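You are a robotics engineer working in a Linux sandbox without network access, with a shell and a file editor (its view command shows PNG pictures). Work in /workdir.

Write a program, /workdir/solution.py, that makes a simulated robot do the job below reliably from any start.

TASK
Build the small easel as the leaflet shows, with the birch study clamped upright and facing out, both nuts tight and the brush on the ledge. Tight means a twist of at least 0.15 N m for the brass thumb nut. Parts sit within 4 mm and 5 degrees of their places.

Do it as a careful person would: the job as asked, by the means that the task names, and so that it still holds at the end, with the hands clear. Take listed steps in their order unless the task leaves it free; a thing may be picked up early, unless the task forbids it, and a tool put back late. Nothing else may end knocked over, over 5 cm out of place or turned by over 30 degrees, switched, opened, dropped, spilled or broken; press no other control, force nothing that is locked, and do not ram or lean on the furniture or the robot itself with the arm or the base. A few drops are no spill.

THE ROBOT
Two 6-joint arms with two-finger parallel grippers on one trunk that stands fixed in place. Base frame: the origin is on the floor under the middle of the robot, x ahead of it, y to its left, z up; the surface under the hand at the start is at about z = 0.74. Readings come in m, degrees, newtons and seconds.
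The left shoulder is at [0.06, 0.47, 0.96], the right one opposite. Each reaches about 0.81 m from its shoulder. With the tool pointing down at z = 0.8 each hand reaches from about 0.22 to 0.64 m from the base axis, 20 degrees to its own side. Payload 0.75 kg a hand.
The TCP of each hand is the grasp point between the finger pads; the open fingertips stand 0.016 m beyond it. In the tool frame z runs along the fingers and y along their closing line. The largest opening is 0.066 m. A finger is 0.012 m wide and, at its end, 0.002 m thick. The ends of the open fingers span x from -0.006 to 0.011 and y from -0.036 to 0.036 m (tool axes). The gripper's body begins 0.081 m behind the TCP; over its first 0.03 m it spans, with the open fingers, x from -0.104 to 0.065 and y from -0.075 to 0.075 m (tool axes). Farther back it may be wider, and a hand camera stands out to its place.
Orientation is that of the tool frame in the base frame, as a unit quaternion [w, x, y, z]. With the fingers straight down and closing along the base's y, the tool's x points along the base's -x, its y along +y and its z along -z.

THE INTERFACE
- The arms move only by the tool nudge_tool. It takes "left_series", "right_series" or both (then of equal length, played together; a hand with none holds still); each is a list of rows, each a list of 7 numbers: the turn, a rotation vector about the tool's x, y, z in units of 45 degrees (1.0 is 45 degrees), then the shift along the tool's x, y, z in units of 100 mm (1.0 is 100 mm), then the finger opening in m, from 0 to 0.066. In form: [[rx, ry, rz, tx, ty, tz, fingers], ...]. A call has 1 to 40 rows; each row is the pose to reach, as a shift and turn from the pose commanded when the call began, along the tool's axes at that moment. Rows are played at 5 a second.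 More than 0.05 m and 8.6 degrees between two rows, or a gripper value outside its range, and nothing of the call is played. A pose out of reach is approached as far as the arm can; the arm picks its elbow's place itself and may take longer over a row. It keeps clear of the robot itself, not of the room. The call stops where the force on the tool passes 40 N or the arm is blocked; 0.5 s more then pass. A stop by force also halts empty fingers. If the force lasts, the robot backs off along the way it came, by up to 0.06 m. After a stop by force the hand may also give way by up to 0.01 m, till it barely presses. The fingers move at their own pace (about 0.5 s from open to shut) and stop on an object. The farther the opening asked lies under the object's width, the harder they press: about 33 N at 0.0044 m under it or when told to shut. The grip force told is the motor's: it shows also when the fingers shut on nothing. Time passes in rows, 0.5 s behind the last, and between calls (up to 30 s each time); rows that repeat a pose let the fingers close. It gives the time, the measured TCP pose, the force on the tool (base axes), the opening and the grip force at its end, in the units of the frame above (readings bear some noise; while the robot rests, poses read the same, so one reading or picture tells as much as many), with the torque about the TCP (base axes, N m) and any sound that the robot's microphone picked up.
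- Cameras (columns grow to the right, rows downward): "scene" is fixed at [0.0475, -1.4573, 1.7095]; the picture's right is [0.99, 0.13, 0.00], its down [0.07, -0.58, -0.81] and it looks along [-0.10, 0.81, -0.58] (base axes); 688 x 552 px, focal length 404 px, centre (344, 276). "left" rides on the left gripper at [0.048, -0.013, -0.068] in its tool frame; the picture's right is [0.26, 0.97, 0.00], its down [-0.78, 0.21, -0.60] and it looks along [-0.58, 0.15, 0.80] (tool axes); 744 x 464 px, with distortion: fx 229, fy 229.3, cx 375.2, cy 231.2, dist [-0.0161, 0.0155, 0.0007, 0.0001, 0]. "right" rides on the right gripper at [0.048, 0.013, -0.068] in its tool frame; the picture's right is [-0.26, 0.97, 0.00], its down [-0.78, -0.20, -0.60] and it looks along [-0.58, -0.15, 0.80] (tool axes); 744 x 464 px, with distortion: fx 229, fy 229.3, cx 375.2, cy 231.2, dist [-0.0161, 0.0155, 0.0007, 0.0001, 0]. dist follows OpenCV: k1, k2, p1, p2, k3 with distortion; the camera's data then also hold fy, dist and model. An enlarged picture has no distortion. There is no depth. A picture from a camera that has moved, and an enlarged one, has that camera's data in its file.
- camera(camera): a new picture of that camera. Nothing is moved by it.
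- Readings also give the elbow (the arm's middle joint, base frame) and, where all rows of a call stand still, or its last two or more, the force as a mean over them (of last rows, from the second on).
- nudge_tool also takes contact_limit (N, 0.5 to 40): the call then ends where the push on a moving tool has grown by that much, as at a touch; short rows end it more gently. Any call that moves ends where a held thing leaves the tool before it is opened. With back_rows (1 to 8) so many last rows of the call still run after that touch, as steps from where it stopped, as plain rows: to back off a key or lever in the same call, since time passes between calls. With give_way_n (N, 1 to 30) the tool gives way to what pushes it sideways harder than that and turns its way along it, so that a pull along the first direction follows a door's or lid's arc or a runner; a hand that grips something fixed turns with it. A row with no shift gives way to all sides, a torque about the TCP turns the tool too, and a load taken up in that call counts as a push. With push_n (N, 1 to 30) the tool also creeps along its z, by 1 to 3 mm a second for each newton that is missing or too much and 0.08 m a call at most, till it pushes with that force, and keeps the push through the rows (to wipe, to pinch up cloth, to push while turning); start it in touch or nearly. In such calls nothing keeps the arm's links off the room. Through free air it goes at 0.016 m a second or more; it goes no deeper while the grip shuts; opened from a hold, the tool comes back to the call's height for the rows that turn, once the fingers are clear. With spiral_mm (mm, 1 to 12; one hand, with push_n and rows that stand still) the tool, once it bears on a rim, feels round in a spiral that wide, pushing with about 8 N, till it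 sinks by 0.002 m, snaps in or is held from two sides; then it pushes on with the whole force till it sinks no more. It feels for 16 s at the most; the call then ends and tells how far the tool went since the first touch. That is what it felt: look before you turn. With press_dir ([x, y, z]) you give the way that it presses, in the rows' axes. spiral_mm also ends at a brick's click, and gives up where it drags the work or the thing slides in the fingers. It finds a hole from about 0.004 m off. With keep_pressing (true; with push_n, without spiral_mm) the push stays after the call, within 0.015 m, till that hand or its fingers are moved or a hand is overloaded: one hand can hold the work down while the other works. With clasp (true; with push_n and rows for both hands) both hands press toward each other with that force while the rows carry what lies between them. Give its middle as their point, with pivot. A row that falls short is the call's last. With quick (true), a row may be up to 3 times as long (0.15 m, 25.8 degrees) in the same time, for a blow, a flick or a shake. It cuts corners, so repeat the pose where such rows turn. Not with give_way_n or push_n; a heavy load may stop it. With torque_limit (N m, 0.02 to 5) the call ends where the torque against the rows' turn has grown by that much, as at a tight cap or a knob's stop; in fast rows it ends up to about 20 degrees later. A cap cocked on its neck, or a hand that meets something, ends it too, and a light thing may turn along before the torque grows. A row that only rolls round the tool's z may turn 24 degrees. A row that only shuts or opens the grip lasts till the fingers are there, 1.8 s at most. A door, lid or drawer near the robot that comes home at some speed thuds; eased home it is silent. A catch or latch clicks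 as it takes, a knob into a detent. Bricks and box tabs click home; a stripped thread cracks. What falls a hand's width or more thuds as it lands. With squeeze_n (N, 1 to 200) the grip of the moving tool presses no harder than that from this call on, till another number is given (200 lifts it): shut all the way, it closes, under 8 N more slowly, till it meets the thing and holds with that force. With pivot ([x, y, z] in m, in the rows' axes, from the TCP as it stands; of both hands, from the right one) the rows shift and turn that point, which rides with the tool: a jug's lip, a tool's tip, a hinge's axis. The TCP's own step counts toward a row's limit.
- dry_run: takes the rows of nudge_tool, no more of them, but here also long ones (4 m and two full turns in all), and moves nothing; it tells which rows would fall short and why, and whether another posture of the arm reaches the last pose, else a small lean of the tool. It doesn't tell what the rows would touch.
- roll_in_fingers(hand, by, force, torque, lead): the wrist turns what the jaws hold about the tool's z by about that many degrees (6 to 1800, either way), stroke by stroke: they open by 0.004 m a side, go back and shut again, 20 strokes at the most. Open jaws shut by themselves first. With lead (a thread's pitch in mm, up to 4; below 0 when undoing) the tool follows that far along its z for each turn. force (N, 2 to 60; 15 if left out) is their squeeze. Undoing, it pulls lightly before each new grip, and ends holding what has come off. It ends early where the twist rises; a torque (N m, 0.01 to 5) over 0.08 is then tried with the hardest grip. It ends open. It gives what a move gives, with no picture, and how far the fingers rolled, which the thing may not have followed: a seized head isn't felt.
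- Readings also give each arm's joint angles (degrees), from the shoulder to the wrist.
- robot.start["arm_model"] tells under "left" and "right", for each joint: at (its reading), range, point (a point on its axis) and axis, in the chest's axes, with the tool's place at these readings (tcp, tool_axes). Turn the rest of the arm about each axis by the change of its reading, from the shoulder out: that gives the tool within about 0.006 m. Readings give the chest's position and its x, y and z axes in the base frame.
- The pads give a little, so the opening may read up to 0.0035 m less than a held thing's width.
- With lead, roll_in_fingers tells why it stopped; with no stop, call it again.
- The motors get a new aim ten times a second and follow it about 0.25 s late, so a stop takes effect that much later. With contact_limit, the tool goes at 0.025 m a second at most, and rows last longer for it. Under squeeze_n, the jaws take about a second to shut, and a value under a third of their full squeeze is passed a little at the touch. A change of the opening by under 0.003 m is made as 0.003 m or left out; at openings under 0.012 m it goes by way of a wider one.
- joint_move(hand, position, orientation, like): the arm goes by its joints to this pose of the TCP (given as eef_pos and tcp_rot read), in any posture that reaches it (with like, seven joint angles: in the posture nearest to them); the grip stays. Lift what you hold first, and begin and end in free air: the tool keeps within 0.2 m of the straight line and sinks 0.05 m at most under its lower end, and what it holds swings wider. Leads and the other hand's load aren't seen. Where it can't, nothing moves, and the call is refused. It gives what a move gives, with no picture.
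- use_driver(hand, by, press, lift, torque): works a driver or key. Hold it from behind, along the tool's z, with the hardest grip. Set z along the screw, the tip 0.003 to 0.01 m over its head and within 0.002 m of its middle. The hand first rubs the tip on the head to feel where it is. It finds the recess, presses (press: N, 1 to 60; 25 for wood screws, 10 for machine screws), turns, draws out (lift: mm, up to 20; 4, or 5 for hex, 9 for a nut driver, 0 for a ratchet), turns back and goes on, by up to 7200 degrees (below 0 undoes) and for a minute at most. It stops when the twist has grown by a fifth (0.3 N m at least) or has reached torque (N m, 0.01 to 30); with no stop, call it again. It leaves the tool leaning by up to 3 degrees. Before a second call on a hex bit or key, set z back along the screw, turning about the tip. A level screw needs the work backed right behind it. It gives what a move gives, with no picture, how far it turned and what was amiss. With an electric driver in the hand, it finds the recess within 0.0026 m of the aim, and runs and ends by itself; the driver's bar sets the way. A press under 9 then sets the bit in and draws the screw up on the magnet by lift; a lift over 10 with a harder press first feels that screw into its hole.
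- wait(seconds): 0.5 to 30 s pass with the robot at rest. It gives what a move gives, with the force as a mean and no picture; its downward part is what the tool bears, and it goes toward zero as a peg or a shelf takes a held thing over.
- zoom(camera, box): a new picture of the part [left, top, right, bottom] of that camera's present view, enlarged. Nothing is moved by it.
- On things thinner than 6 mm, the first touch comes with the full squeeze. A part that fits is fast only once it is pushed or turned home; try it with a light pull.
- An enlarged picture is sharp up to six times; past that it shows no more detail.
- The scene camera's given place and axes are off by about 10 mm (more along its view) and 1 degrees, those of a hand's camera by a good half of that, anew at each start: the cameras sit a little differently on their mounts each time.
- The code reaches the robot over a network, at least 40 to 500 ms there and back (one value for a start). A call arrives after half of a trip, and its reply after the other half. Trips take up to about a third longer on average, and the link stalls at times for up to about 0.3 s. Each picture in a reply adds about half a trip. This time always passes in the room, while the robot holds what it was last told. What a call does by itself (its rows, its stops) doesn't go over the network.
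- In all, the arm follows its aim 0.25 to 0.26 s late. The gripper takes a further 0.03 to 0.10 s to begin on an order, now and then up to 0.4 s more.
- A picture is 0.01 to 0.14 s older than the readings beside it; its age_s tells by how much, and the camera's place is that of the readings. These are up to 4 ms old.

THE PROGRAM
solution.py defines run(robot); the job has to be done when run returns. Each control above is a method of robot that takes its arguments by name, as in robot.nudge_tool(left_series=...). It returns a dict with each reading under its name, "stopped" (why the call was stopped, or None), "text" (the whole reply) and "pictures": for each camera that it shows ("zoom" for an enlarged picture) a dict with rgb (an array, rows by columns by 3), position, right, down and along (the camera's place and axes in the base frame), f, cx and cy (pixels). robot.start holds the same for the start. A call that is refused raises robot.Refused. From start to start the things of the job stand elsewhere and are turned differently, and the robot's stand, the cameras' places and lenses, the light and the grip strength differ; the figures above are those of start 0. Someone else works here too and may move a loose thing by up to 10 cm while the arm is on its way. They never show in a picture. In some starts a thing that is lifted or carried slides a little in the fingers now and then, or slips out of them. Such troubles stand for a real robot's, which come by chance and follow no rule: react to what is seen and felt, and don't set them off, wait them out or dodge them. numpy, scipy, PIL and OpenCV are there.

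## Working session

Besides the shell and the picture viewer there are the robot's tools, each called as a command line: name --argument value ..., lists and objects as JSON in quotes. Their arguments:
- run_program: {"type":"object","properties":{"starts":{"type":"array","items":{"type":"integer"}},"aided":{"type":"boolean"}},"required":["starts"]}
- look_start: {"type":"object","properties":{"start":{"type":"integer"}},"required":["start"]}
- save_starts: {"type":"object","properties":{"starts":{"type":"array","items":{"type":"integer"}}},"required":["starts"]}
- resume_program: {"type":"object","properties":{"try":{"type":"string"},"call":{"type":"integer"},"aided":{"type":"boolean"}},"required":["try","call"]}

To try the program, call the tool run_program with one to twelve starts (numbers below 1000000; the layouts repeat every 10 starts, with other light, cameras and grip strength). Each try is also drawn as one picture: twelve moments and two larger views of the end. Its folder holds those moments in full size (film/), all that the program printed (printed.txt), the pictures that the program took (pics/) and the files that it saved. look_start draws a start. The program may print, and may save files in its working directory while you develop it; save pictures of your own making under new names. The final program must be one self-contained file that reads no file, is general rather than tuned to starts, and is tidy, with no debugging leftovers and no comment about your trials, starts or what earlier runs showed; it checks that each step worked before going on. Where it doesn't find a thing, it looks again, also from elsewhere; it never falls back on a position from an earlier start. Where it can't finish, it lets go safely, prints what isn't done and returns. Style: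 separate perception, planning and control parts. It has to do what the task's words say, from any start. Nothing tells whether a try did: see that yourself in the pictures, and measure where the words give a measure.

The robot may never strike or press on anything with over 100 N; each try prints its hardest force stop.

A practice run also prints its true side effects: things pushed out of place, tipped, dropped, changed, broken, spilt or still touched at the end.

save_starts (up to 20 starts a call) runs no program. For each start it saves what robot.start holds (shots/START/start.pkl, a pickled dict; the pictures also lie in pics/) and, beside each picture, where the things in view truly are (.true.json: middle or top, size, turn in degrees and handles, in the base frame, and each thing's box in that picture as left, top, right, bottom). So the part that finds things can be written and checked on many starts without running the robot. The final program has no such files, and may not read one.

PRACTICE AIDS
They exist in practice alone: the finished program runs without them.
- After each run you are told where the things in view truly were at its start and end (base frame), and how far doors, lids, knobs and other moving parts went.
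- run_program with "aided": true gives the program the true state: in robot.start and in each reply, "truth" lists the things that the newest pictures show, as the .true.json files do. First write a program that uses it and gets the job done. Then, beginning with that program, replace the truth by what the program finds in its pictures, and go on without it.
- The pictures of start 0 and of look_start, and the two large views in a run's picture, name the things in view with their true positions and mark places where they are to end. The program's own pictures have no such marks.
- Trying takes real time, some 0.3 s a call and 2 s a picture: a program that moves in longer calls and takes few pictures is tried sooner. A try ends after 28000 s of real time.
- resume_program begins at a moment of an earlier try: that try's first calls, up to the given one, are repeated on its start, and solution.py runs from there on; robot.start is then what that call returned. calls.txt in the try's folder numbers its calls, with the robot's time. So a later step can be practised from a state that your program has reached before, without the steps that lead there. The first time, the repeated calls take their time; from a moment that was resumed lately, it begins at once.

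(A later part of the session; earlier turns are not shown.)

```bash
cd /workdir; cat src/p_job.py src/oa_dragging.py src/ob_screwing.py
```

```text
# ============================================================================
# THE JOB
# ============================================================================


class Job(Handling):
    def __init__(self, robot):
        super().__init__(robot)
        self.tight = set()

    # ---- trying till it works

    @contextlib.contextmanager
    def attempt(self, action):
        """Tells the planner whether an action worked."""
        self.planner.setbacks[action] += 1
        yield
        self.planner.setbacks.clear()

    def recover(self):
        """Frees the hands that carry nothing, and makes sure of where the easel stands."""
        for side, arm in self.arms.items():
            name = self.tracker.held(side)
            if name and not arm.holds():
                self.tracker.forget(name)
            if arm.fingers == 0 and not self.tracker.held(side):
                self.let_go(side)
        if self.tracker.knows("base") and not (any(self.sight(side, "base") for side in SIDES) or self.visit("base")):
            self.tracker.forget("base")
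        self.find(["base"])

    def persist(self, what, done, step, tries=14):
        troubled = False
        for _ in range(tries):
            try:
                if troubled:
                    self.recover()
                troubled = False
                if done():
                    return
                step()
            except (Trouble, self.robot.Refused) as trouble:
                print("Trying again:", trouble)
                troubled = True
        if troubled or not done():
            raise Trouble(what)

    # ---- fitting parts

    def seat(self, side, name, step):
        tracker, seating = self.tracker, Seating(self, name, step.place)
        seating.run()
        if kind(name) == "nut":
            tracker.attach(name, "base")
            return
        self.let_go(side)
        tracker.add(name, "base", inv(tracker.place("base")) @ seating.place(0), shape_of(name).spread(1.5, 1.2))
        if not [watcher for watcher in SIDES if self.sight(watcher, name)] or self.planner.progress(name) != "seated":
            self.locate(name)
        if self.planner.progress(name) != "seated":
            tracker.attach(name, "room")
            raise Trouble(f"the {name} does not sit in its place")

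    def advance(self, name, steps=None):
        """Takes one step with a part towards its seat."""
        self.find(["base", name])
        held, progress = self.tracker.parent[name] in SIDES, self.planner.progress(name)
        if progress == "seated" and not held:
            return self.tracker.attach(name, "base")
        plan = self.planner.next_step(name, steps) if held else self.planner.first_step(name, steps)
        if not plan:
            if not held:
                self.locate(name)
                self.eyes.rest(name)
            raise Trouble(f"there is no way to handle the {name}")
        side, grasp, step = plan
        with self.attempt(step.action if held else "pick up"):
            if held:
                {"seat": self.seat, "hand over": self.hand_over, "lay": self.lay}[step.action](side, name, step)
            else:
                (self.take if progress == "entered" else self.pick_up)(side, name, grasp)

    def fitted(self, name):
        return self.tracker.parent.get(name) == "base"

    def fit(self, name):
        self.persist(f"the {name} is not fitted", lambda: self.fitted(name), lambda: self.advance(name))

    def screw_on(self, name):
        def step():
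            if not any(map(self.tracker.held, SIDES)):
                self.easel_to_station(1.6)
            if self.fitted(name):
                Screwing(self, name).run()
                self.tight.add(name)
            else:
                self.advance(name)

        self.persist(f"the {name} is not tight", lambda: name in self.tight, step, 18)

    def make_handy(self, name):
        """Moves a nut that the finished frame would put out of reach."""
        later, lane = self.planner.foresee()

        def allowed(places, gap=0.025):
            clear = Obstacles([(SHAPES["base"], place) for place in lane[::3]]).gaps_of(shape_of(name), places) > gap
            return clear & later.handy(name, places)

        def done():
            place = self.tracker.parent.get(name) == "room" and self.tracker.place(name)
            return np.any(place) and place[2, 2] > 0.97 and allowed(place[None], 0.005)[0]

        steps = functools.partial(self.planner.lay_aside, allowed=allowed), *self.planner.ways_down()
        with contextlib.suppress(Trouble):
            if not done():
                self.locate(name)
        with contextlib.suppress(Trouble):
            self.persist(f"the {name} is not put by", done, lambda: self.advance(name, steps), 8)
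        self.put_down()

    def put_down(self):
        """Lays down what the hands hold."""
        for name in filter(None, [self.tracker.held(side) for side in SIDES]):
            self.persist(f"the {name} cannot be put down", lambda: self.tracker.parent.get(name) not in SIDES,
                         lambda: self.advance(name, self.planner.ways_down()), 5)

    # ---- dragging

    def drag(self, name, places, tolerance):
        """Drags a part through as many of some poses (in the axes of what bears it) as one grasp allows."""
        tracker = self.tracker
        bearer = tracker.parent[name]
        plan = self.planner.grasp_along(name, tracker.place(bearer) @ places)
        if not plan:
            raise Trouble(f"there is no way to drag the {name}")
        side, grasp, count = plan
        with self.attempt("drag"):
            self.close_on(side, name, grasp)
            busy = [tracker.place(bearer) @ place @ grasp.poses[0] for place in places[count - 1::-3]]
            focus = middle_of(name, tracker.place(bearer) @ places[count // 2]) + 0.05 * EZ * (name == "base")
            self.watch(OTHER[side], focus, ["base", "study"], busy + [busy[0] @ shift(z=-STAND_OFF)], distances=(0.25, 0.45), elevations=(20, 65))
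            dragging = Dragging(self, side, name)
            for place in places[count - 1::-3][::-1]:
                dragging.towards(tracker.place(bearer) @ place)
            for _ in range(4):
                if count == len(places) and apart(tracker.local[name], places[-1])[0] > tolerance:
                    dragging.towards(tracker.place(bearer) @ places[-1])
            self.let_go(side)
            dragging.inspect()

    def centre_study(self):
        """Slides the study along the ledge till it is in front of the mast. Till its leading edge has passed
        the far upright, it is held off the posts."""
        tracker, seat = self.tracker, SOCKETS @ FITTINGS_OF["study"].seats[0]

        def done():
            tracker.loosen("study", SHAPES["study"].spread((0.5, 2, 0.3), 0.3))
            if not self.visit("study"):
                raise Trouble("the study is not seen")
            return abs(tracker.local["study"][1, 3]) < 0.0018

        def step():
            offset = tracker.local["study"][1, 3]
            ways = np.linspace(offset, 0, 2 + int(abs(offset) / 0.0028))[1:]
            self.drag("study", np.array([shift(y=y) @ seat @ (rz(1) if y < -0.01 else ry(1.7)) for y in ways]), 0.001)

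        self.persist("the study is not in the middle", done, step, 8)

    def check_study(self):
        """The study may have crept along the ledge while the easel was dragged."""
        try:
            self.centre_study()
        except Trouble as trouble:
            print("Not done:", trouble)
            self.recover()

    def easel_to_station(self, content=0.4):
        """Drags the easel to where an arm can get right above its studs. With each try, it is content with more strain."""
        tracker, planner, bounds = self.tracker, self.planner, itertools.count(content, 0.35)

        def step():
            lane = planner.lane(tracker.place("home"), planner.nut_costs)
            self.drag("base", lane[len(lane) > 1:], 0.01)

        if not tracker.knows("home"):
            tracker.add("home", "base", np.eye(4), spread(0.01, 0.01))
            tracker.attach("home", "room")
        self.persist("the studs are out of reach", lambda: planner.nut_costs(tracker.place("base")[None])[0] < next(bounds), step, 8)

    def easel_home(self):
        def done():
            far, turned = apart(self.tracker.place("base"), self.tracker.place("home"))
            return far < 0.004 and turned < 4.5

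        def step():
            home = self.tracker.place("home")
            lane = self.planner.lane(home, lambda places: 500 * np.linalg.norm((places - home)[:, :3, 3], axis=1))
            self.drag("base", lane[len(lane) > 1:], 0.0025)

        if self.tracker.knows("home"):
            self.persist("the easel is not back in its place", done, step, 8)

    # ---- the order of things

    def prepare(self):
        for side in SIDES:
            self.calibrate(side)
        for side in SIDES:
            self.eyes.survey(side, [])
        self.find(["base", *LOOSE_PARTS])

    def withdraw(self):
        for side in SIDES + SIDES[:1]:
            self.park(side)

    def steps(self):
        yield self.prepare
        for name in NUTS:
            yield functools.partial(self.make_handy, name)
        for name in FRAME:
            yield functools.partial(self.fit, name)
            if name == "study":
                yield self.centre_study
        yield self.easel_to_station
        for name in NUTS:
            yield functools.partial(self.screw_on, name)
        yield self.easel_home
        yield self.check_study
        yield functools.partial(self.fit, "brush")
        yield self.withdraw

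    def give_up(self):
        """Leaves things as safe and tidy as it can, and tells what is missing."""
        for step in (self.recover, self.put_down, self.easel_home, self.withdraw):
            with contextlib.suppress(Trouble, self.robot.Refused):
                step()
        missing = [name for name in (*FRAME, "brush") if not self.fitted(name)] + [name for name in NUTS if name not in self.tight]
        print("Not in place or not tight:", ", ".join(missing) or "nothing")


def run(robot):
    job = Job(robot)
    try:
        for step in job.steps():
            step()
    except (Trouble, robot.Refused) as trouble:
        print("Not done:", trouble)
        job.give_up()
# ============================================================================
# CONTROL 4: dragging a part that stays on what bears it
# ============================================================================

# pulls: the usual and the hardest pull in newtons. turns: how far the hand may turn about the room's axes to steer the part.
Drag = collections.namedtuple("Drag", "pulls turns")
DRAGS = {"base": Drag((5, 10), np.array([0, 0, 20])), "study": Drag((1, 2.5), np.array([0, 3, 2.5]))}


class Dragging:
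    """Pulls a pinched part along in short stages. It learns how hard the part drags, since the soft arm gives way to that."""

    def __init__(self, handling, side, name):
        self.handling, self.tracker, self.side, self.name = handling, handling.tracker, side, name
        self.arm, self.drag = handling.arms[side], DRAGS[name]
        self.first, self.friction = self.arm.tool(), self.drag.pulls[0]

    def pinch(self):
        return apply(self.arm.tool(), PINCH)

    def wrist(self):
        return turn_of(self.arm.tool() @ inv(self.first))

    def pull(self, step, wrist):
        """Shifts the pinch by a level step, and brings the hand to a turn. Gives by how far the pinch fell short."""
        tracker, arm, before, turned = self.tracker, self.arm, self.pinch(), self.wrist()
        goal, direction = np.r_[(before + step)[:2], apply(self.first, PINCH)[2]], unit(step)
        if not arm.line(pose(turn(wrist) @ self.first, goal) @ shift(*-PINCH), 1.5 * CREEP, free=False, force=self.friction * direction):
            raise Trouble(f"the {self.name} is stuck")
        short, angles = (goal - self.pinch()) @ direction, tracker.angles(self.side)
        give = np.radians(arm.give(angles, direction)) @ (arm.tool()[:3, :3] @ ARM.jacobian(angles)[:3]).T
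        self.friction = np.clip(self.friction + 0.6 * short / (give @ direction), 0, self.drag.pulls[1])
        went = shift(*((self.pinch() - before) * [1, 1, 0]))
        went = went @ shift(*before) @ turn(0.7 * (self.wrist() - turned) * (self.drag.turns > 0)) @ shift(*-before)
        tracker.local[self.name] = inv(tracker.place(tracker.parent[self.name])) @ went @ tracker.place(self.name)
        carry = adjoint(inv(tracker.place(self.name)) @ shift(*self.pinch()))
        tracker.loosen(self.name, carry @ spread((1, 1, 0.4), (0.3, 0.3, 0.7 + 50 * np.linalg.norm(step))) @ carry.T)
        return short

    def inspect(self):
        eyes, names, seen = self.handling.eyes, ["base", "study"], set()
        for side in (OTHER[self.side], self.side):
            seen |= eyes.look(side, names, np.vstack([eyes.whole(name, 0.02) for name in names]), set(names) - seen)
        if self.name not in seen:
            raise Trouble(f"the {self.name} is out of sight")

    def towards(self, goal):
        """One stage towards a pose of the part."""
        move, hardest = goal @ inv(self.tracker.place(self.name)), self.friction == self.drag.pulls[1]
        wrist = np.clip(self.wrist() + np.clip(turn_of(move), -6, 6), -self.drag.turns, self.drag.turns)
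        step = (apply(move, self.pinch()) - self.pinch()) * [1, 1, 0]
        short = self.pull(step, wrist)
        self.inspect()
        if hardest and short > max(0.004, 0.6 * np.linalg.norm(step)):
            raise Trouble(f"the {self.name} does not slide")


# ============================================================================
# CONTROL 5: turning a nut down on its stud
# ============================================================================

PITCH, STROKE = 0.001, 250
RESISTING, TIGHT = 0.07, 0.21


class Screwing:
    """Turns a nut that sits on its stud, stroke by stroke from straight above, till the wrist feels that it is tight."""

    def __init__(self, handling, name):
        self.handling, self.tracker, self.name = handling, handling.tracker, name
        self.post = handling.planner.posts(name, self.tracker.local[name])[0]
        self.arm = min(handling.arms.values(), key=lambda arm: (arm.fingers > 0, strain(arm.solve(self.rolls())).min()))
        self.side, self.idle, self.small_steps = self.arm.side, [0.06], 0

    def axis(self):
        """A pose at the foot of the nut, with its z along the stud."""
        return pose(self.tracker.place(self.post), self.tracker.place(self.name)[:3, 3])

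    def turned(self, tool, angles, lead=0.0):
        axis = self.axis()
        return np.array([axis @ rz(-angle) @ shift(z=-lead * angle / 360) @ inv(axis) @ tool for angle in angles])

    def rolls(self):
        """The tool's poses all round the nut."""
        return self.turned(self.axis() @ shift(z=0.007) @ ry(180) @ shift(*-NUT_PINCH), np.arange(0, 360, 3))

    def first_tool(self):
        """The one in which a stroke begins."""
        tools = self.rolls()
        return tools[np.nan_to_num(np.abs(self.arm.solve(tools)[:, 5] + STROKE / 2), nan=np.inf).argmin()]

    def roll(self):
        return self.tracker.angles(self.side)[5]

    def height(self):
        return self.tracker.belief("rail", self.name)[0][2, 3] - shape_of("rail").size[2]

    def twist(self):
        """The torque of the wrist on the nut."""
        return -read_pose(self.arm.reply, self.side)[:3, 2] @ self.arm.reply[self.side + "_wrist_torque"]

    def sweep(self, tools, **options):
        path = self.arm.solve(tools)
        if not np.isfinite(path).all():
            raise Trouble(f"the {self.side} arm cannot turn the {self.name}")
        return self.arm.follow(path, FAST, free=False, **options)

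    def stroke(self):
        """Turns the gripped nut as far as the wrist goes, in small steps where it resists. Tells whether it is tight."""
        first, width = self.arm.tool(), self.tracker.opening[self.side]
        ahead = np.arange(3, STROKE / 2 - self.roll(), 3)
        way = 3 * np.logical_and.accumulate(np.isfinite(self.arm.solve(self.turned(first, ahead).reshape(-1, 4, 4))[:, 0])).sum()
        turned = twist = 0
        while turned < way - 3 and self.tracker.opening[self.side] > width - 0.0018:
            step, limit = (3, {}) if self.small_steps else ((way - turned) / np.ceil((way - turned) / 90), {"torque_limit": 0.12})
            roll, angles = self.roll(), turned + np.linspace(0, step, 2 + int(step / 5))
            free = self.sweep(self.turned(first, angles, PITCH), force=-2 * self.axis()[:3, 2], **limit)
            turned += step if free else max(0, self.roll() - roll)
            before, twist = twist, self.twist() - np.median(self.idle)
            if twist > TIGHT + 0.06 or before + twist > 2 * TIGHT:
                return True
            self.small_steps = 4 if not free or twist > RESISTING else max(0, self.small_steps - 1)
            self.idle += [self.twist()] * (not self.small_steps)
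        self.tracker.local[self.name] = self.tracker.local[self.name] @ shift(z=-PITCH * turned / 360)
        return False

    def inspect(self):
        eyes = self.handling.eyes
        if self.name not in eyes.look(self.side, ["rail", self.post, self.name], eyes.whole(self.name, 0.02), [self.post, self.name]):
            raise Trouble(f"the {self.name} is not seen on its stud")

    def regrip(self):
        """Opens the fingers, turns them back, and shuts them on the nut again."""
        arm = self.arm
        if self.tracker.opening[self.side] < NUT_WIDTH - 0.005:
            raise Trouble(f"the fingers have slid off the {self.name}")
        arm.relax()
        arm.grip(NUT_WIDTH + 0.012)
        self.sweep(self.turned(self.first_tool(), np.linspace(self.roll() + STROKE / 2, 0, 50)))
        self.inspect()
        if arm.settle(self.first_tool(), 0.0012) > 0.003 or abs(arm.grip(0) - NUT_WIDTH) > 0.002:
            raise Trouble(f"the fingers did not close on the {self.name}")

    def run(self):
        self.handling.make_way(self.side, self.rolls()[::10])
        if self.arm.fingers > 0:
            self.handling.close_on(self.side, self.name, Grasps([inv(self.tracker.place(self.name)) @ self.first_tool()], [NUT_WIDTH], [0]))
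        for _ in range(18):
            if self.stroke():
                self.handling.let_go(self.side)
                self.tracker.loosen(self.name, spread((0.3, 0.3, 1.5), 0.3))
                self.inspect()
                if self.height() < 0.003:
                    return
                break
            self.regrip()
        raise Trouble(f"the {self.name} does not go down its thread")
```

```bash
cd /workdir; cat src/j_grasps.py src/k_planner.py
```

```text
# ============================================================================
# PLANNING 2: where each part goes, and the ways to hold it
# ============================================================================

# seats: poses in the sockets' axes. gates: the heights over its seat at which the part meets a hole or a post.
# tips: where along its y it does so. leeway: how far off they may be. drop: the height at which it is let go.
# alike: moves from the seat that will do as well. mass: in kilograms.
Fitting = collections.namedtuple("Fitting", "seats gates tips leeway drop alike mass")
HALF_TURNS, BOTH_POSTS = [np.eye(4), rz(180)], (POST_GAP, -POST_GAP)
ALONG_GROOVE = [shift(y=y) for y in (0, -0.04, -0.05, -0.06, -0.07)]
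FITTINGS_OF = {
    "upright": Fitting([shift(0, y, -SOCKET_DEPTH) for y in BOTH_POSTS], [SOCKET_DEPTH], [0], 0.002, 0, HALF_TURNS, 0.04),
    "ledge": Fitting([np.eye(4)], [0.201, 0.175], BOTH_POSTS, 0.0028, 0, [np.eye(4)], 0.11),
    "mast": Fitting([shift(z=-SOCKET_DEPTH)], [SOCKET_DEPTH + 0.0135], [0], 0.0028, 0, HALF_TURNS, 0.05),
    "study": Fitting([shift(-0.0148, 0, 0.0135)], [0.007], (0.06, -0.02), 0.0016, 0, ALONG_GROOVE, 0.16),
    "clamp": Fitting([shift(z=0.1385)], [0.0815], [0], 0.0028, 0, HALF_TURNS, 0.035),
    "rail": Fitting([shift(z=0.175)], [0.045, 0.026], BOTH_POSTS, 0.0018, 0, HALF_TURNS, 0.045),
    "nut": Fitting([shift(0, y, 0.189) for y in BOTH_POSTS], [0.005], [0], 0.0014, 0.007, [rz(a) for a in range(0, 360, 15)], 0.05),
    "brush": Fitting([shift(-0.0305, 0, 0.0189)], [0.008], BOTH_POSTS, 0.003, 0.016, [ry(a) for a in range(0, 360, 10)], 0.01),
}
STAND_OFF, LIFT, HOVER = 0.05, 0.055, 0.025
NUT_PINCH = PINCH * [0.5, 1, 1]


def opening_for(width):
    return np.minimum(width + np.where(width < 0.011, 0.008, 0.013), FULLY_OPEN)


class Grasps:
    """Poses of the tool in a part's axes, the part's width between the fingers, and a cost for each."""

    def __init__(self, poses, widths, costs):
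        self.poses, self.widths, self.costs = np.array(poses), np.array(widths), np.array(costs)
        self.openings = opening_for(self.widths)

    def __len__(self):
        return len(self.poses)

    def __getitem__(self, index):
        index = np.atleast_1d(index)
        return Grasps(self.poses[index], self.widths[index], self.costs[index])

    def best(self, costs, count):
        """The cheapest, at these further costs."""
        total = self.costs + costs
        order = np.argsort(total, kind="stable")[:min(count, np.isfinite(total).sum())]
        return Grasps(self.poses[order], self.widths[order], total[order])

    def varied(self, count):
        """The indices of the first few that differ clearly from one another."""
        points, free, chosen = apply_each(self.poses, PINCH), np.ones(len(self), bool), []
        while free.any() and len(chosen) < count:
            chosen.append(free.argmax())
            alike = np.einsum("nij,ij->nj", self.poses[:, :3, 1:3], self.poses[chosen[-1], :3, 1:3]).min(axis=1) > 0.8
            free &= ~alike | (np.linalg.norm(points - points[chosen[-1]], axis=1) > 0.015)
        return chosen

    def twists(self, part, places):
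        """For each grasp and place, the torque in N m with which the part's weight tries to swing it between the fingers."""
        levers = np.cross(self.poses[:, :3, 1], SHAPES[part].centre - apply_each(self.poses, PINCH))
        return np.abs(levers @ places[:, 2, :3].T) * 9.8 * FITTINGS_OF[part].mass


def pinches(closing, width, points, step=15, cost=0.0, skews=(0,), pinch=PINCH):
    """Grasps from all round a closing line, either way up. Width and points are in millimetres."""
    across = unit(np.cross(closing, EX if abs(closing[2]) > 0.9 else EZ))
    first = pose(np.c_[across, closing, np.cross(across, closing)], (0, 0, 0))
    return [(shift(*np.array(point) / 1000) @ first @ ry(angle) @ rx(slant) @ flip @ shift(*-pinch), width / 1000, cost + (slant / 9) ** 2)
            for point in points for angle in np.arange(0, 360, step) for slant in skews for flip in HALF_TURNS]


def grasp_table(part):
    if part in ("upright", "mast"):
        points = [(0, 0, z) for z in range(45, 200 if part == "upright" else 240, 20)]
        return pinches(EX, 16, points) + pinches(EY, 18, points)
    if part == "ledge":
        return (pinches(EX, 58, [(-13.85, y, 7.5) for y in (0, 35, -35, 70, -70, 90, -90, 96, -96)], 7.5)
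                + pinches(EZ, 20.5, [(-30, 0, 10.25)], cost=1) + pinches(EZ, 13.5, [(6, 35, 6.75), (6, -35, 6.75)], cost=1))
    if part == "study":
        points = [(0, y, z) for y in (-83.5, 83.5) for z in (45, 63, 90)] + [(0, y, z) for y in (0, -15, -30, -45) for z in (70, 95, 112)]
        return pinches(EX, 12, points, 10, skews=(0, 5, -5, 10, -10))
    if part == "clamp":
        return pinches(EY, 50, [(0, 0, 9)], 7.5) + pinches(EX, 56, [(0, 0, 9)], 7.5, cost=0.3)
    if part == "rail":
        return (pinches(EX, 30, [(0, y, 7.5) for y in (0, 25, -25, 50, -50, 78, -78)], 10)
                + pinches(EZ, 14, [(0, 35, 7), (0, -35, 7)], cost=1))
    if part == "nut":
        return [grasp for a in range(0, 180, 10) for deeper, cost in ((0.0027, 0), (0.0003, 0.25))
                for grasp in pinches(rz(a)[:3, 0], 1000 * NUT_WIDTH, [(0, 0, 10.7)], 7.5, cost, pinch=NUT_PINCH - deeper * EZ)]
    if part == "brush":
        return [grasp for a in range(0, 180, 30) for grasp in pinches(ry(a)[:3, 0], 10.6, [(0, 0, 0)], pinch=PINCH - 0.0015 * EZ)]
    return [(tool, width, 8 * abs(x) / 1000 + tool[2, 2] ** 2)
            for x in range(-72, 50, 12) for tool, width, _ in pinches(EY, 24, [(x, -107, 13), (x, 107, 13)], 10)]


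@functools.lru_cache(maxsize=None)
def grasps_of(part):
    """The grasps in which the open hand clears the part. Those near its middle are the cheapest."""
    grasps, itself = Grasps(*zip(*grasp_table(part))), Obstacles([(SHAPES[part], np.eye(4))])
    gaps = [itself.hand_gaps(side, grasps.poses @ shift(z=-back), grasps.openings, 0.003) for side, back in zip(SIDES, (0, 0.025))]
    twists = np.linalg.norm(grasps.twists(part, np.array([np.eye(4), rx(90), ry(90)])), axis=1) if part in FITTINGS_OF else 0
    return grasps.best(np.where(np.min(gaps, axis=0) > 0.001, twists / 0.1, np.inf), len(grasps))


def off_axis(grasps):
    """A cost for how far grasps are from holding a nut straight from above, so that the tool's roll turns it."""
    tilts = np.degrees(np.arccos(np.clip(-grasps.poses[:, 2, 2], -1, 1)))
    return np.where((tilts < 8) & (np.linalg.norm(grasps.poses[:, :2, 3], axis=1) < 0.005), (tilts / 5) ** 2, np.inf)


def lines_of(places, grasps, lift):
    """For each place and grasp the tool's poses: from the top of the lift down to the grasp, and back from it."""
    tools = places[None, :, None] @ grasps.poses[:, None, None]
    count = 1 + int(np.ceil(np.linalg.norm(lift) / 0.025))
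    raised = np.array([shift(*lift * share) for share in np.linspace(1, 0, count)]) @ tools
    backed = tools @ np.array([shift(z=-STAND_OFF * share) for share in (0.5, 1)])
    return np.concatenate([raised, backed], axis=2)


# ============================================================================
# PLANNING 3: the next step that brings a part nearer to its seat, and where to watch from
# ============================================================================

# action: "seat", "hand over" or "lay". place: the part's pose at the end of it. grasp: that of the other hand.
Step = collections.namedtuple("Step", "action cost place grasp")
RESTING = {side: np.array([shift(x, sign * y, z) @ ry(180) for x, y, z in ((0.3, 0.43, 1.06), (0.3, 0.55, 1.1), (0.38, 0.45, 1.13))])
           for side, sign in zip(SIDES, (1, -1))}


class Planner:
    def __init__(self, tracker):
        self.tracker, self.rng = tracker, np.random.default_rng(0)
        self.setbacks = collections.Counter()

    def scenery(self, without=()):
        """The bodies of the room and of all parts that no hand holds."""
        tracker = self.tracker
        bodies = [(ROBOT_AND_TABLE, tracker.place("trunk"))]
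        if tracker.knows("board"):
            bodies.append((BEYOND_BOARD, tracker.place("board")))
        free = [name for name in tracker.parts() if name not in without and tracker.parent[name] not in SIDES]
        return bodies + [(shape_of(name), tracker.place(name)) for name in free]

    def arm(self, side, angles=None):
        """The bodies of an arm and of what it holds."""
        tracker = self.tracker
        bodies = arm_bodies(tracker.linkage(side), side, tracker.angles(side) if angles is None else angles, tracker.opening[side])
        return bodies + [(shape_of(name), bodies[-1][1] @ tracker.local[name]) for name in tracker.children(side)]

    def space(self, side, bodies):
        """The room for an arm with what it holds."""
        name = self.tracker.held(side)
        return Space(self.tracker.linkage(side), side, bodies, name and (shape_of(name), self.tracker.local[name]))

    def stand_off(self, side, tool, opening):
        """How far back along the fingers from a pose of the tool the hand is clear of things, or as clear as it gets."""
        backs, space = STAND_OFF + 0.015 * np.arange(6), self.space(side, self.scenery() + self.arm(OTHER[side]))
        postures = space.linkage.solve(np.array([tool @ shift(z=-back) for back in backs]))
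        gaps, within = np.full(len(backs), -FAR), np.isfinite(postures).all(axis=1)
        if not within[0]:
            return STAND_OFF / 2
        gaps[within] = space.gaps(postures[within], opening)
        usable = np.minimum.accumulate(gaps) > min(gaps[0] - 0.002, 0.004)
        return backs[np.where(usable, np.minimum(gaps, PATH_GAP + 0.004) - 0.05 * backs, -1).argmax()]

    def route(self, side, goal, gap=-0.002):
        space, opening = self.space(side, self.scenery() + self.arm(OTHER[side])), self.tracker.opening[side]
        return space.route(self.tracker.angles(side), goal, opening, self.rng) if space.gaps(goal[None], opening)[0] > gap else None

    def costs(self, side, name, grasps, places, lift=EZ * LIFT, without=()):
        """For each grasp and place, the cost of taking the part from there or of setting it down.
        In the grasp that it is held in, the fingers may just touch something."""
        if not len(grasps) or not len(places):
            return np.full((len(grasps), max(1, len(places))), np.inf)
        lines = lines_of(np.array(places), grasps, lift)
        space = Space(self.tracker.linkage(side), side, self.scenery((name, *without)))
        gap = -0.001 if len(grasps) == 1 and self.tracker.parent[name] == side else WORK_GAP
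        cost = space.cost_along(lines.reshape(-1, *lines.shape[2:]), np.repeat(grasps.openings, len(places)), gap)
        return cost.reshape(len(grasps), len(places)) + ((grasps.twists(kind(name), np.array(places)) / 0.08) ** 2 if lift.any() else 0)

    # ---- seats

    def easel(self):
        return self.tracker.place("base") @ SOCKETS

    def seats(self, name):
        """The poses in the room, all alike, of the first seat for this kind of part that is still free."""
        tracker, fitting = self.tracker, FITTINGS_OF[kind(name)]
        taken = [tracker.place(other)[:3, 3] for other in tracker.children("base") if kind(other) == kind(name) and other != name]
        seats = [self.easel() @ seat for seat in fitting.seats]
        seat = next(seat for seat in seats if all(np.linalg.norm(seat[:3, 3] - spot) > 0.03 for spot in taken))
        return seat @ np.array(fitting.alike)

    def way_up(self, name):
        """The way from a seat, for each unit of height. The brush comes in at a slant, as it rolls off the lower finger."""
        return self.easel()[:3, :3] @ (EZ - 0.4 * EX * (name == "brush"))

    def over_seat(self, name, seat, height):
        """The pose at a height over a seat (in the base's axes), with the part's holes round the posts as they really stand."""
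        tracker = self.tracker
        place, holes, crossings = shift(*self.way_up(name) * height) @ tracker.place("base") @ seat, [], []
        for post in self.posts(name, seat):
            relative = inv(place) @ tracker.place(post)
            crossings.append(relative[:2, 3] - relative[:2, 2] * relative[2, 3] / relative[2, 2])
            holes.append((0, POST_GAP * round(crossings[-1][1] / POST_GAP)))
        if not holes:
            return place
        holes, misses = np.array(holes), np.array(crossings) - holes
        yaw = -(holes[:, 1] @ misses[:, 0]) / (holes[:, 1] @ holes[:, 1] + 1e-9)
        return place @ shift(*misses.mean(axis=0)) @ rz(np.degrees(yaw))

    def offsets(self, name, seat):
        """Where a part's tips are from their way down to a seat, and how high above it, in the sockets' axes."""
        tips, axes = np.outer(FITTINGS_OF[kind(name)].tips, EY), self.easel()[:3, :3]
        now = apply(self.tracker.place(name), tips)
        height = ((now - apply(self.over_seat(name, seat, 0), tips)) @ axes)[:, 2].mean()
        return (now - apply(self.over_seat(name, seat, height), tips)) @ axes + height * EZ

    def progress(self, name):
        """Tells whether a part is "seated", has "entered" its way down and stuck, or is "loose"."""
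        place, fitting = self.tracker.place(name), FITTINGS_OF[kind(name)]
        seat = min(self.seats(name), key=lambda seat: np.dot(apart(seat, place), (1000, 1)))
        offsets, turned = self.offsets(name, inv(self.tracker.place("base")) @ seat), apart(seat, place)[1]
        aside, height = np.abs(offsets[:, :2]).max(), offsets[:, 2].max()
        if aside < 0.004 and height < 0.0035 + fitting.drop * (kind(name) == "nut") and turned < 7:
            return "seated"
        return "entered" if aside < 0.008 and height < fitting.gates[0] + 0.003 and turned < 15 else "loose"

    def approach(self, name):
        """From where a part comes to its seat, as a shift in the room."""
        fitting = FITTINGS_OF[kind(name)]
        aside = self.easel()[:3, :3] @ (-0.03, 0, 0.01) * (name == "study")
        return shift(*aside + self.way_up(name) * (fitting.gates[0] + fitting.drop + HOVER))

    def posts(self, name, seat):
        """The posts that guide a part to its seat (in the base's axes)."""
        tracker, wanted = self.tracker, {"ledge": "upright", "rail": "upright", "nut": "upright", "clamp": "mast"}.get(kind(name))
        posts = [post for post in tracker.children("base") if kind(post) == wanted]
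        return [post for post in posts if kind(name) != "nut" or abs(tracker.local[post][1, 3] - seat[1, 3]) < 0.03]

    def seating_costs(self, side, name, grasps):
        fitting = FITTINGS_OF[kind(name)]
        drop = self.way_up(name) * fitting.drop
        extra = off_axis(grasps) if kind(name) == "nut" else np.zeros(len(grasps))
        costs, usable = extra[:, None] + 10 * np.abs(np.array(fitting.alike)[:, 1, 3]), np.isfinite(extra)
        costs[usable] += self.costs(side, name, grasps[usable], shift(*drop) @ self.seats(name), self.approach(name)[:3, 3] - drop)
< truncated lines 247-286 >
...e], own[free]
        theirs = tracker.linkage(other).solve(places[:, None, None] @ wanted.poses[:, None] @ backs)
        costs = wanted.costs + strain(theirs).max(axis=2) + strain(own).max(axis=1)[:, None]
        costs += np.nan_to_num(self.way(other, theirs[:, :, 0]) + self.way(side, own[:, :1]))
        scenery = self.scenery((name,))
        for flat in np.argsort(costs, axis=None)[:60]:
            at, index = np.unravel_index(flat, costs.shape)
            if not np.isfinite(costs[at, index]):
                break
            arms = {side: (own[at], grasp.openings[0]), other: (theirs[at, index], wanted.openings[index])}
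            gaps = [Obstacles(scenery).gaps_of(shape_of(name), places[at:at + 1])[0] - 0.02]
            for arm, (angles, opening) in arms.items():
                facing = arm_bodies(tracker.linkage(OTHER[arm]), OTHER[arm], arms[OTHER[arm]][0][0], arms[OTHER[arm]][1])
                load = shape_of(name), inv(grasp.poses[0] if arm == side else wanted.poses[index])
                gaps.append(Space(tracker.linkage(arm), arm, facing).gaps(angles, opening).min() - 0.007)
                gaps.append(Space(tracker.linkage(arm), arm, scenery, load).gaps(angles, opening).min() - PATH_GAP)
            if min(gaps) > 0:
                return Step("hand over", grasp.costs[0] + costs[at, index], places[at], wanted[index])
        return none

    def way(self, side, angles):
        """A small cost for the way that an arm has to go."""
        return 0.3 * np.abs(angles - self.tracker.angles(side)) @ LEVERS

    def spots(self, name, way, count=1500):
        """Free poses on the board at which the part could be laid."""
        board, shape = self.tracker.place("board"), shape_of(name)
        if name == "study":
            return board @ HOLDER[None]
        points = apply(board, np.c_[self.rng.uniform(-BOARD_HALF, BOARD_HALF, (count, 2)), np.zeros(count)])
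        yaws = poses(spin(2, self.rng.uniform(0, 360, count)), points * [1, 1, 0])
        places = yaws @ laid(name, way)
        corners = np.einsum("nij,cj->nci", (inv(board) @ places)[:, :2], np.c_[shape.corners.reshape(-1, 3), np.ones(8 * len(shape.corners))])
        places = places[np.all(np.abs(corners) < BOARD_HALF - 0.012, axis=(1, 2))]
        others = [body for body in self.scenery((name, "board")) if body[0] is not ROBOT_AND_TABLE] + [(FITTINGS, board)]
        return places[Obstacles(others).gaps_of(shape, places, 0.025) > 0.018]

    def lay_for(self, side, name, grasps, takers, spots):
        """Laying the part on one of some spots, from which an arm can take it in one of its grasps (takers)."""
        later = np.full(len(spots), np.inf)
        for arm, wanted in takers.items():
            if len(wanted):
                later = np.minimum(later, (self.costs(arm, name, wanted, spots) + wanted.costs[:, None]).min(axis=0))
        alike = np.array([move for move in FITTINGS_OF[kind(name)].alike if not move[:3, 3].any()])
        if not np.isfinite(later).any():
            return 0, Step("lay", np.inf, None, None)
        slants = ((spots[0] @ alike)[:, 2, :3] @ grasps.poses[:, :3, 2].T).min(axis=0)
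        tried = np.argsort(grasps.costs + 10 * np.maximum(slants + 0.7, 0))[:80 if len(alike) < 3 else 12]
        good = np.argsort(later)[:min(120, 12000 // (len(tried) * len(alike)), np.isfinite(later).sum())]
        places = (spots[good, None] @ alike).reshape(-1, 4, 4)
        costs = self.costs(side, name, grasps[tried], places) + grasps.costs[tried, None] + np.repeat(later[good], len(alike))
        index, spot = np.unravel_index(costs.argmin(), costs.shape)
        return tried[index], Step("lay", costs[index, spot], places[spot], None)

    def lay(self, side, name, grasps, finals):
        takers = {arm: wanted[self.spread_out(wanted, 24)] for arm, wanted in finals.items()}
        return self.lay_for(side, name, grasps, takers, self.spots(name, WAYS_TO_LIE[kind(name)][0])[:400])

    def spread_out(self, grasps, count):
        return self.rng.permutation(min(len(grasps), 4 * count))[:count]

    def lay_aside(self, side, name, grasps, finals, allowed=None):
        """Laying the part the usual way up where the other arm, or failing that this one, gets at it easily."""
        spots = self.spots(name, WAYS_TO_LIE[kind(name)][0])
        spots = spots[:400][allowed(spots[:400])] if allowed and len(spots) else spots[:200]
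        sample = self.from_above(name, laid(name, WAYS_TO_LIE[kind(name)][0]))
        takers = {OTHER[side]: sample, side: Grasps(sample.poses, sample.widths, sample.costs + (0.5 if allowed else 3))}
        return self.lay_for(side, name, grasps, takers, spots)

    def lay_over(self, side, name, grasps, finals):
        """Laying the part another way up, from which an arm can take it so as to lay it the usual way."""
        usual, *others = WAYS_TO_LIE[kind(name)]
        takers = dict.fromkeys(SIDES, self.from_above(name, laid(name, usual), 150))
        options = [self.lay_for(side, name, grasps, takers, self.spots(name, way)[:100]) for way in others]
        return min(options, key=lambda option: option[1].cost, default=(0, Step("lay", np.inf, None, None)))

    def hand_back(self, side, name, grasps, finals):
        """Handing the part over so that it can be laid down, for a fresh start."""
        grasps_above = self.from_above(name, laid(name, WAYS_TO_LIE[kind(name)][0]), 400)
        return self.hand_over(side, name, grasps, {OTHER[side]: grasps_above.best(self.rng.uniform(0, 1, len(grasps_above)), 400)})

    def ways_down(self):
        """The kinds of step that bring a part back onto the board."""
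        return self.lay_aside, self.hand_back, self.lay_over

    def choose(self, name, options, steps=None):
        """The simplest kind of step that is open to some arm in one of its grasps (options), at the least cost."""
        finals, best = self.final_grasps(name), None
        for extra, step_with in enumerate(steps or (self.seat, self.hand_over, self.lay, *self.ways_down())):
            if best and (best[0] < extra + 1.5 or extra > 2):
                break
            for side, grasps in options.items():
                if len(grasps):
                    index, step = step_with(side, name, grasps, finals)
                    cost = step.cost + extra + 1.2 * self.setbacks[step.action]
                    if cost < (best[0] if best else np.inf):
                        best = cost, side, grasps[index], step
        return best and best[1:]

    def first_step(self, name, steps=None):
        """The arm and the grasp that should take up a part, with the Step to follow; or None."""
        grasps, place = grasps_of(kind(name)), self.tracker.place(name)
        whim = self.rng.uniform(0, self.setbacks["pick up"], len(grasps))
        return self.choose(name, {side: grasps.best(self.costs(side, name, grasps, [place])[:, 0] + whim, 400) for side in SIDES}, steps)

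    def next_step(self, name, steps=None):
        """The same for a part that is held."""
        side = self.tracker.parent[name]
        grasp = Grasps([inv(self.tracker.local[name])], [self.tracker.opening[side]], [0.0])
        return self.choose(name, {side: grasp}, steps)

    # ---- dragging

    def nut_costs(self, bases):
        """For each pose of the base, the strain of the arm that can best turn both nuts from above."""
        tools = np.array([[SOCKETS @ seat @ shift(z=height) @ rz(roll) @ ry(180) for seat in FITTINGS_OF["nut"].seats
                           for height in (0.01, 0.055)] for roll in (0, 180)])
        strains = [strain(self.tracker.linkage(side).solve(bases[:, None, None] @ tools)) for side in SIDES]
        return np.maximum(2 * np.min(strains, axis=(0, 2)).max(axis=1), 0.2)

    def lane(self, home, goal_costs):
        """Poses along which the easel can be dragged over the board to the best goal. All have the heading of home."""
        tracker, step = self.tracker, 0.006
        cells = np.stack(np.meshgrid(np.arange(-22, 6), np.arange(-44, 45)), axis=-1).reshape(-1, 2)
        places = home @ poses(np.tile(np.eye(3), (len(cells), 1, 1)), np.c_[cells * step, np.zeros(len(cells))])
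        pads = np.array([apply_each(inv(tracker.place("board")) @ places, np.r_[pad, 0]) for pad in rectangle(0, 0, 0.07, 0.116)])
        inside = (BOARD_HALF - np.abs(pads[..., :2])).min(axis=(0, 2))
        loose = [(shape_of(name), tracker.place(name)) for name in tracker.children("room") if name not in ("base", "board")]
        gaps = Obstacles(loose + [(FITTINGS, tracker.place("board"))]).gaps_of(SHAPES["base"], places)
        prices = 1 + (0.015 / np.maximum(np.minimum(gaps, inside), 0.001)) ** 2
        pairs = cKDTree(cells).query_pairs(2.3, output_type="ndarray")
        lengths = np.linalg.norm(np.diff(cells[pairs], axis=1)[:, 0], axis=1) * step * prices[pairs].mean(axis=1)
        start = np.linalg.norm(places[:, :3, 3] - tracker.place("base")[:3, 3], axis=1).argmin()
        ways, before = dijkstra(coo_matrix((lengths, pairs.T), (len(cells),) * 2), False, start, return_predecessors=True)
        costs = 3 * ways + goal_costs(places) + 0.1 * prices
        chain = [costs.argmin() if np.isfinite(costs.min()) else start]
        while chain[-1] != start:
            chain.append(before[chain[-1]])
        return places[chain[::-1]]

    def foresee(self):
        """A planner for the time when the finished frame has been dragged to where its nuts are turned; and the lane to there."""
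        tracker = copy.deepcopy(self.tracker)
        later, home = Planner(tracker), tracker.place("base")
        for name in FRAME:
            tracker.add(name, "base", inv(home) @ later.seats(name)[0], np.zeros((6, 6)))
        lane = later.lane(home, later.nut_costs)
        tracker.local["base"] = lane[-1]
        return later, lane

    def from_above(self, name, place, count=60):
        """A sample of the grasps that come from above on a part that lies so."""
        every = grasps_of(kind(name))
        steep = every[(place @ every.poses)[:, 2, 2] < -0.6]
        return steep[self.rng.permutation(len(steep))[:count]]

    def handy(self, name, places):
        """For some poses of a part that lie the same way up, whether an arm gets at it easily."""
        grasps = self.from_above(name, places[0])
        return np.min([self.costs(side, name, grasps, places).min(axis=0) for side in SIDES], axis=0) < 0.5

    def grasp_along(self, name, places):
        """The arm and the grasp that can drag a part through the most of some poses, and through how many; or None."""
        every, riders, options = grasps_of(kind(name)), self.tracker.children(name), []
        for side in SIDES:
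            whim = self.rng.uniform(0, self.setbacks["drag"], len(every))
            grasps = every.best(self.costs(side, name, every, [self.tracker.place(name)], np.zeros(3))[:, 0] + whim, 3000 // len(places))
            costs = np.maximum.accumulate(self.costs(side, name, grasps, places, np.zeros(3), riders), axis=1) + grasps.costs[:, None]
            costs += np.linspace(6, 0, len(places)) - 1.5 * (np.arange(len(places)) == len(places) - 1)
            if np.isfinite(costs).any():
                index, last = np.unravel_index(costs.argmin(), costs.shape)
                options.append((costs[index, last], side, grasps[index], last + 1))
        return min(options, key=lambda option: option[0])[1:] if options else None

    # ---- views

    def cameras(self, side, foci, distances, elevations, pitches, count=1500):
        """Camera poses within reach that have a focus so far above the picture's middle; their postures and costs."""
        rng, mount = self.rng, self.tracker.local[side + " camera"]
        around = spin(2, rng.uniform(0, 360, count)) @ spin(1, 90 + rng.uniform(*elevations, count))
        turns = around @ spin(2, rng.uniform(0, 360, count)) @ spin(0, -rng.uniform(*pitches, count))
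        cameras = poses(turns, rng.choice(foci, count) - around[:, :, 2] * rng.uniform(*distances, (count, 1)))
        angles = self.tracker.linkage(side).solve(cameras @ inv(mount))
        within = np.isfinite(angles).all(axis=1)
        return cameras[within], angles[within], strain(angles[within]) + self.way(side, angles[within])

    def free_among(self, side, angles, costs, bodies, count):
        """The indices of the cheapest postures that keep clear of some bodies."""
        order = np.argsort(costs)[:4 * count]
        return order[self.space(side, bodies).gaps(angles[order], self.tracker.opening[side]) > PATH_GAP + 0.006][:count]

    def overview(self, side, points, wants, shown):
        """High postures, the best first, that show most of some points by how much each is wanted; and that amount.
        shown tells for points in the camera's axes whether they are in its open view."""
        cameras, angles, costs = self.cameras(side, points[wants > 0.2 * wants.max()], (0.25, 0.46), (50, 90), (0, 35), 2500)
        local = np.einsum("npi,nij->npj", points - cameras[:, None, :3, 3], cameras[:, :3, :3])
        sharpness = ramp((cameras[:, 2, 3, None] - BOARD_TOP) / (local ** 2).sum(axis=2), 0.8, 2.2)
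        gains = (shown(local) * sharpness) @ wants * (cameras[:, 2, 3] > BOARD_TOP + 0.24) / (1 + 0.3 * costs)
        best = self.free_among(side, angles, -gains, self.scenery(), 5)
        return angles[best], gains[best].max(initial=0)

    def view(self, side, focus, subjects, distances=(0.12, 0.32), elevations=(5, 80), busy=(), used=()):
        """Postures, the best first, from which a camera sees the edges of some bodies (subjects) near the focus.
        They keep clear of the busy bodies, and differ from the camera positions already used."""
        bodies = self.scenery() + self.arm(OTHER[side])
        cameras, angles, costs = self.cameras(side, [focus], distances, elevations, (20, 33))
        best = self.free_among(side, angles, costs, bodies + list(busy), 70)
        cameras, angles, costs = cameras[best], angles[best], costs[best]
        solids = [solid for shape, place in bodies[2:] for solid in shape.solids_at(place)]
        for k, eye in enumerate(cameras[:, :3, 3]):
            costs[k] += 6 * np.linalg.norm(eye - focus) + sum(max(0, 2 - angle_between(eye - focus, old - focus) / 25) for old in used)
            moved = [(np.c_[planes[:, :3], planes[:, 3] - planes[:, :3] @ eye], centre - eye, radius) for planes, centre, radius in solids]
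            for shape, place in subjects:
                points, _, _, seen = shape.contour(apply(inv(place), eye))
                points = apply(place, points)
                near = np.argsort(np.linalg.norm(points - focus, axis=1))[:400:4]
                lengths = np.linalg.norm(np.cross(unit(points[near] - eye), shape.direction[near] @ place[:3, :3].T), axis=1)
                costs[k] -= 1.5 * np.log((lengths * (seen[near] & ~hidden(points[near] - eye, moved))).mean() + 0.02)
        return angles[np.argsort(costs)]
```

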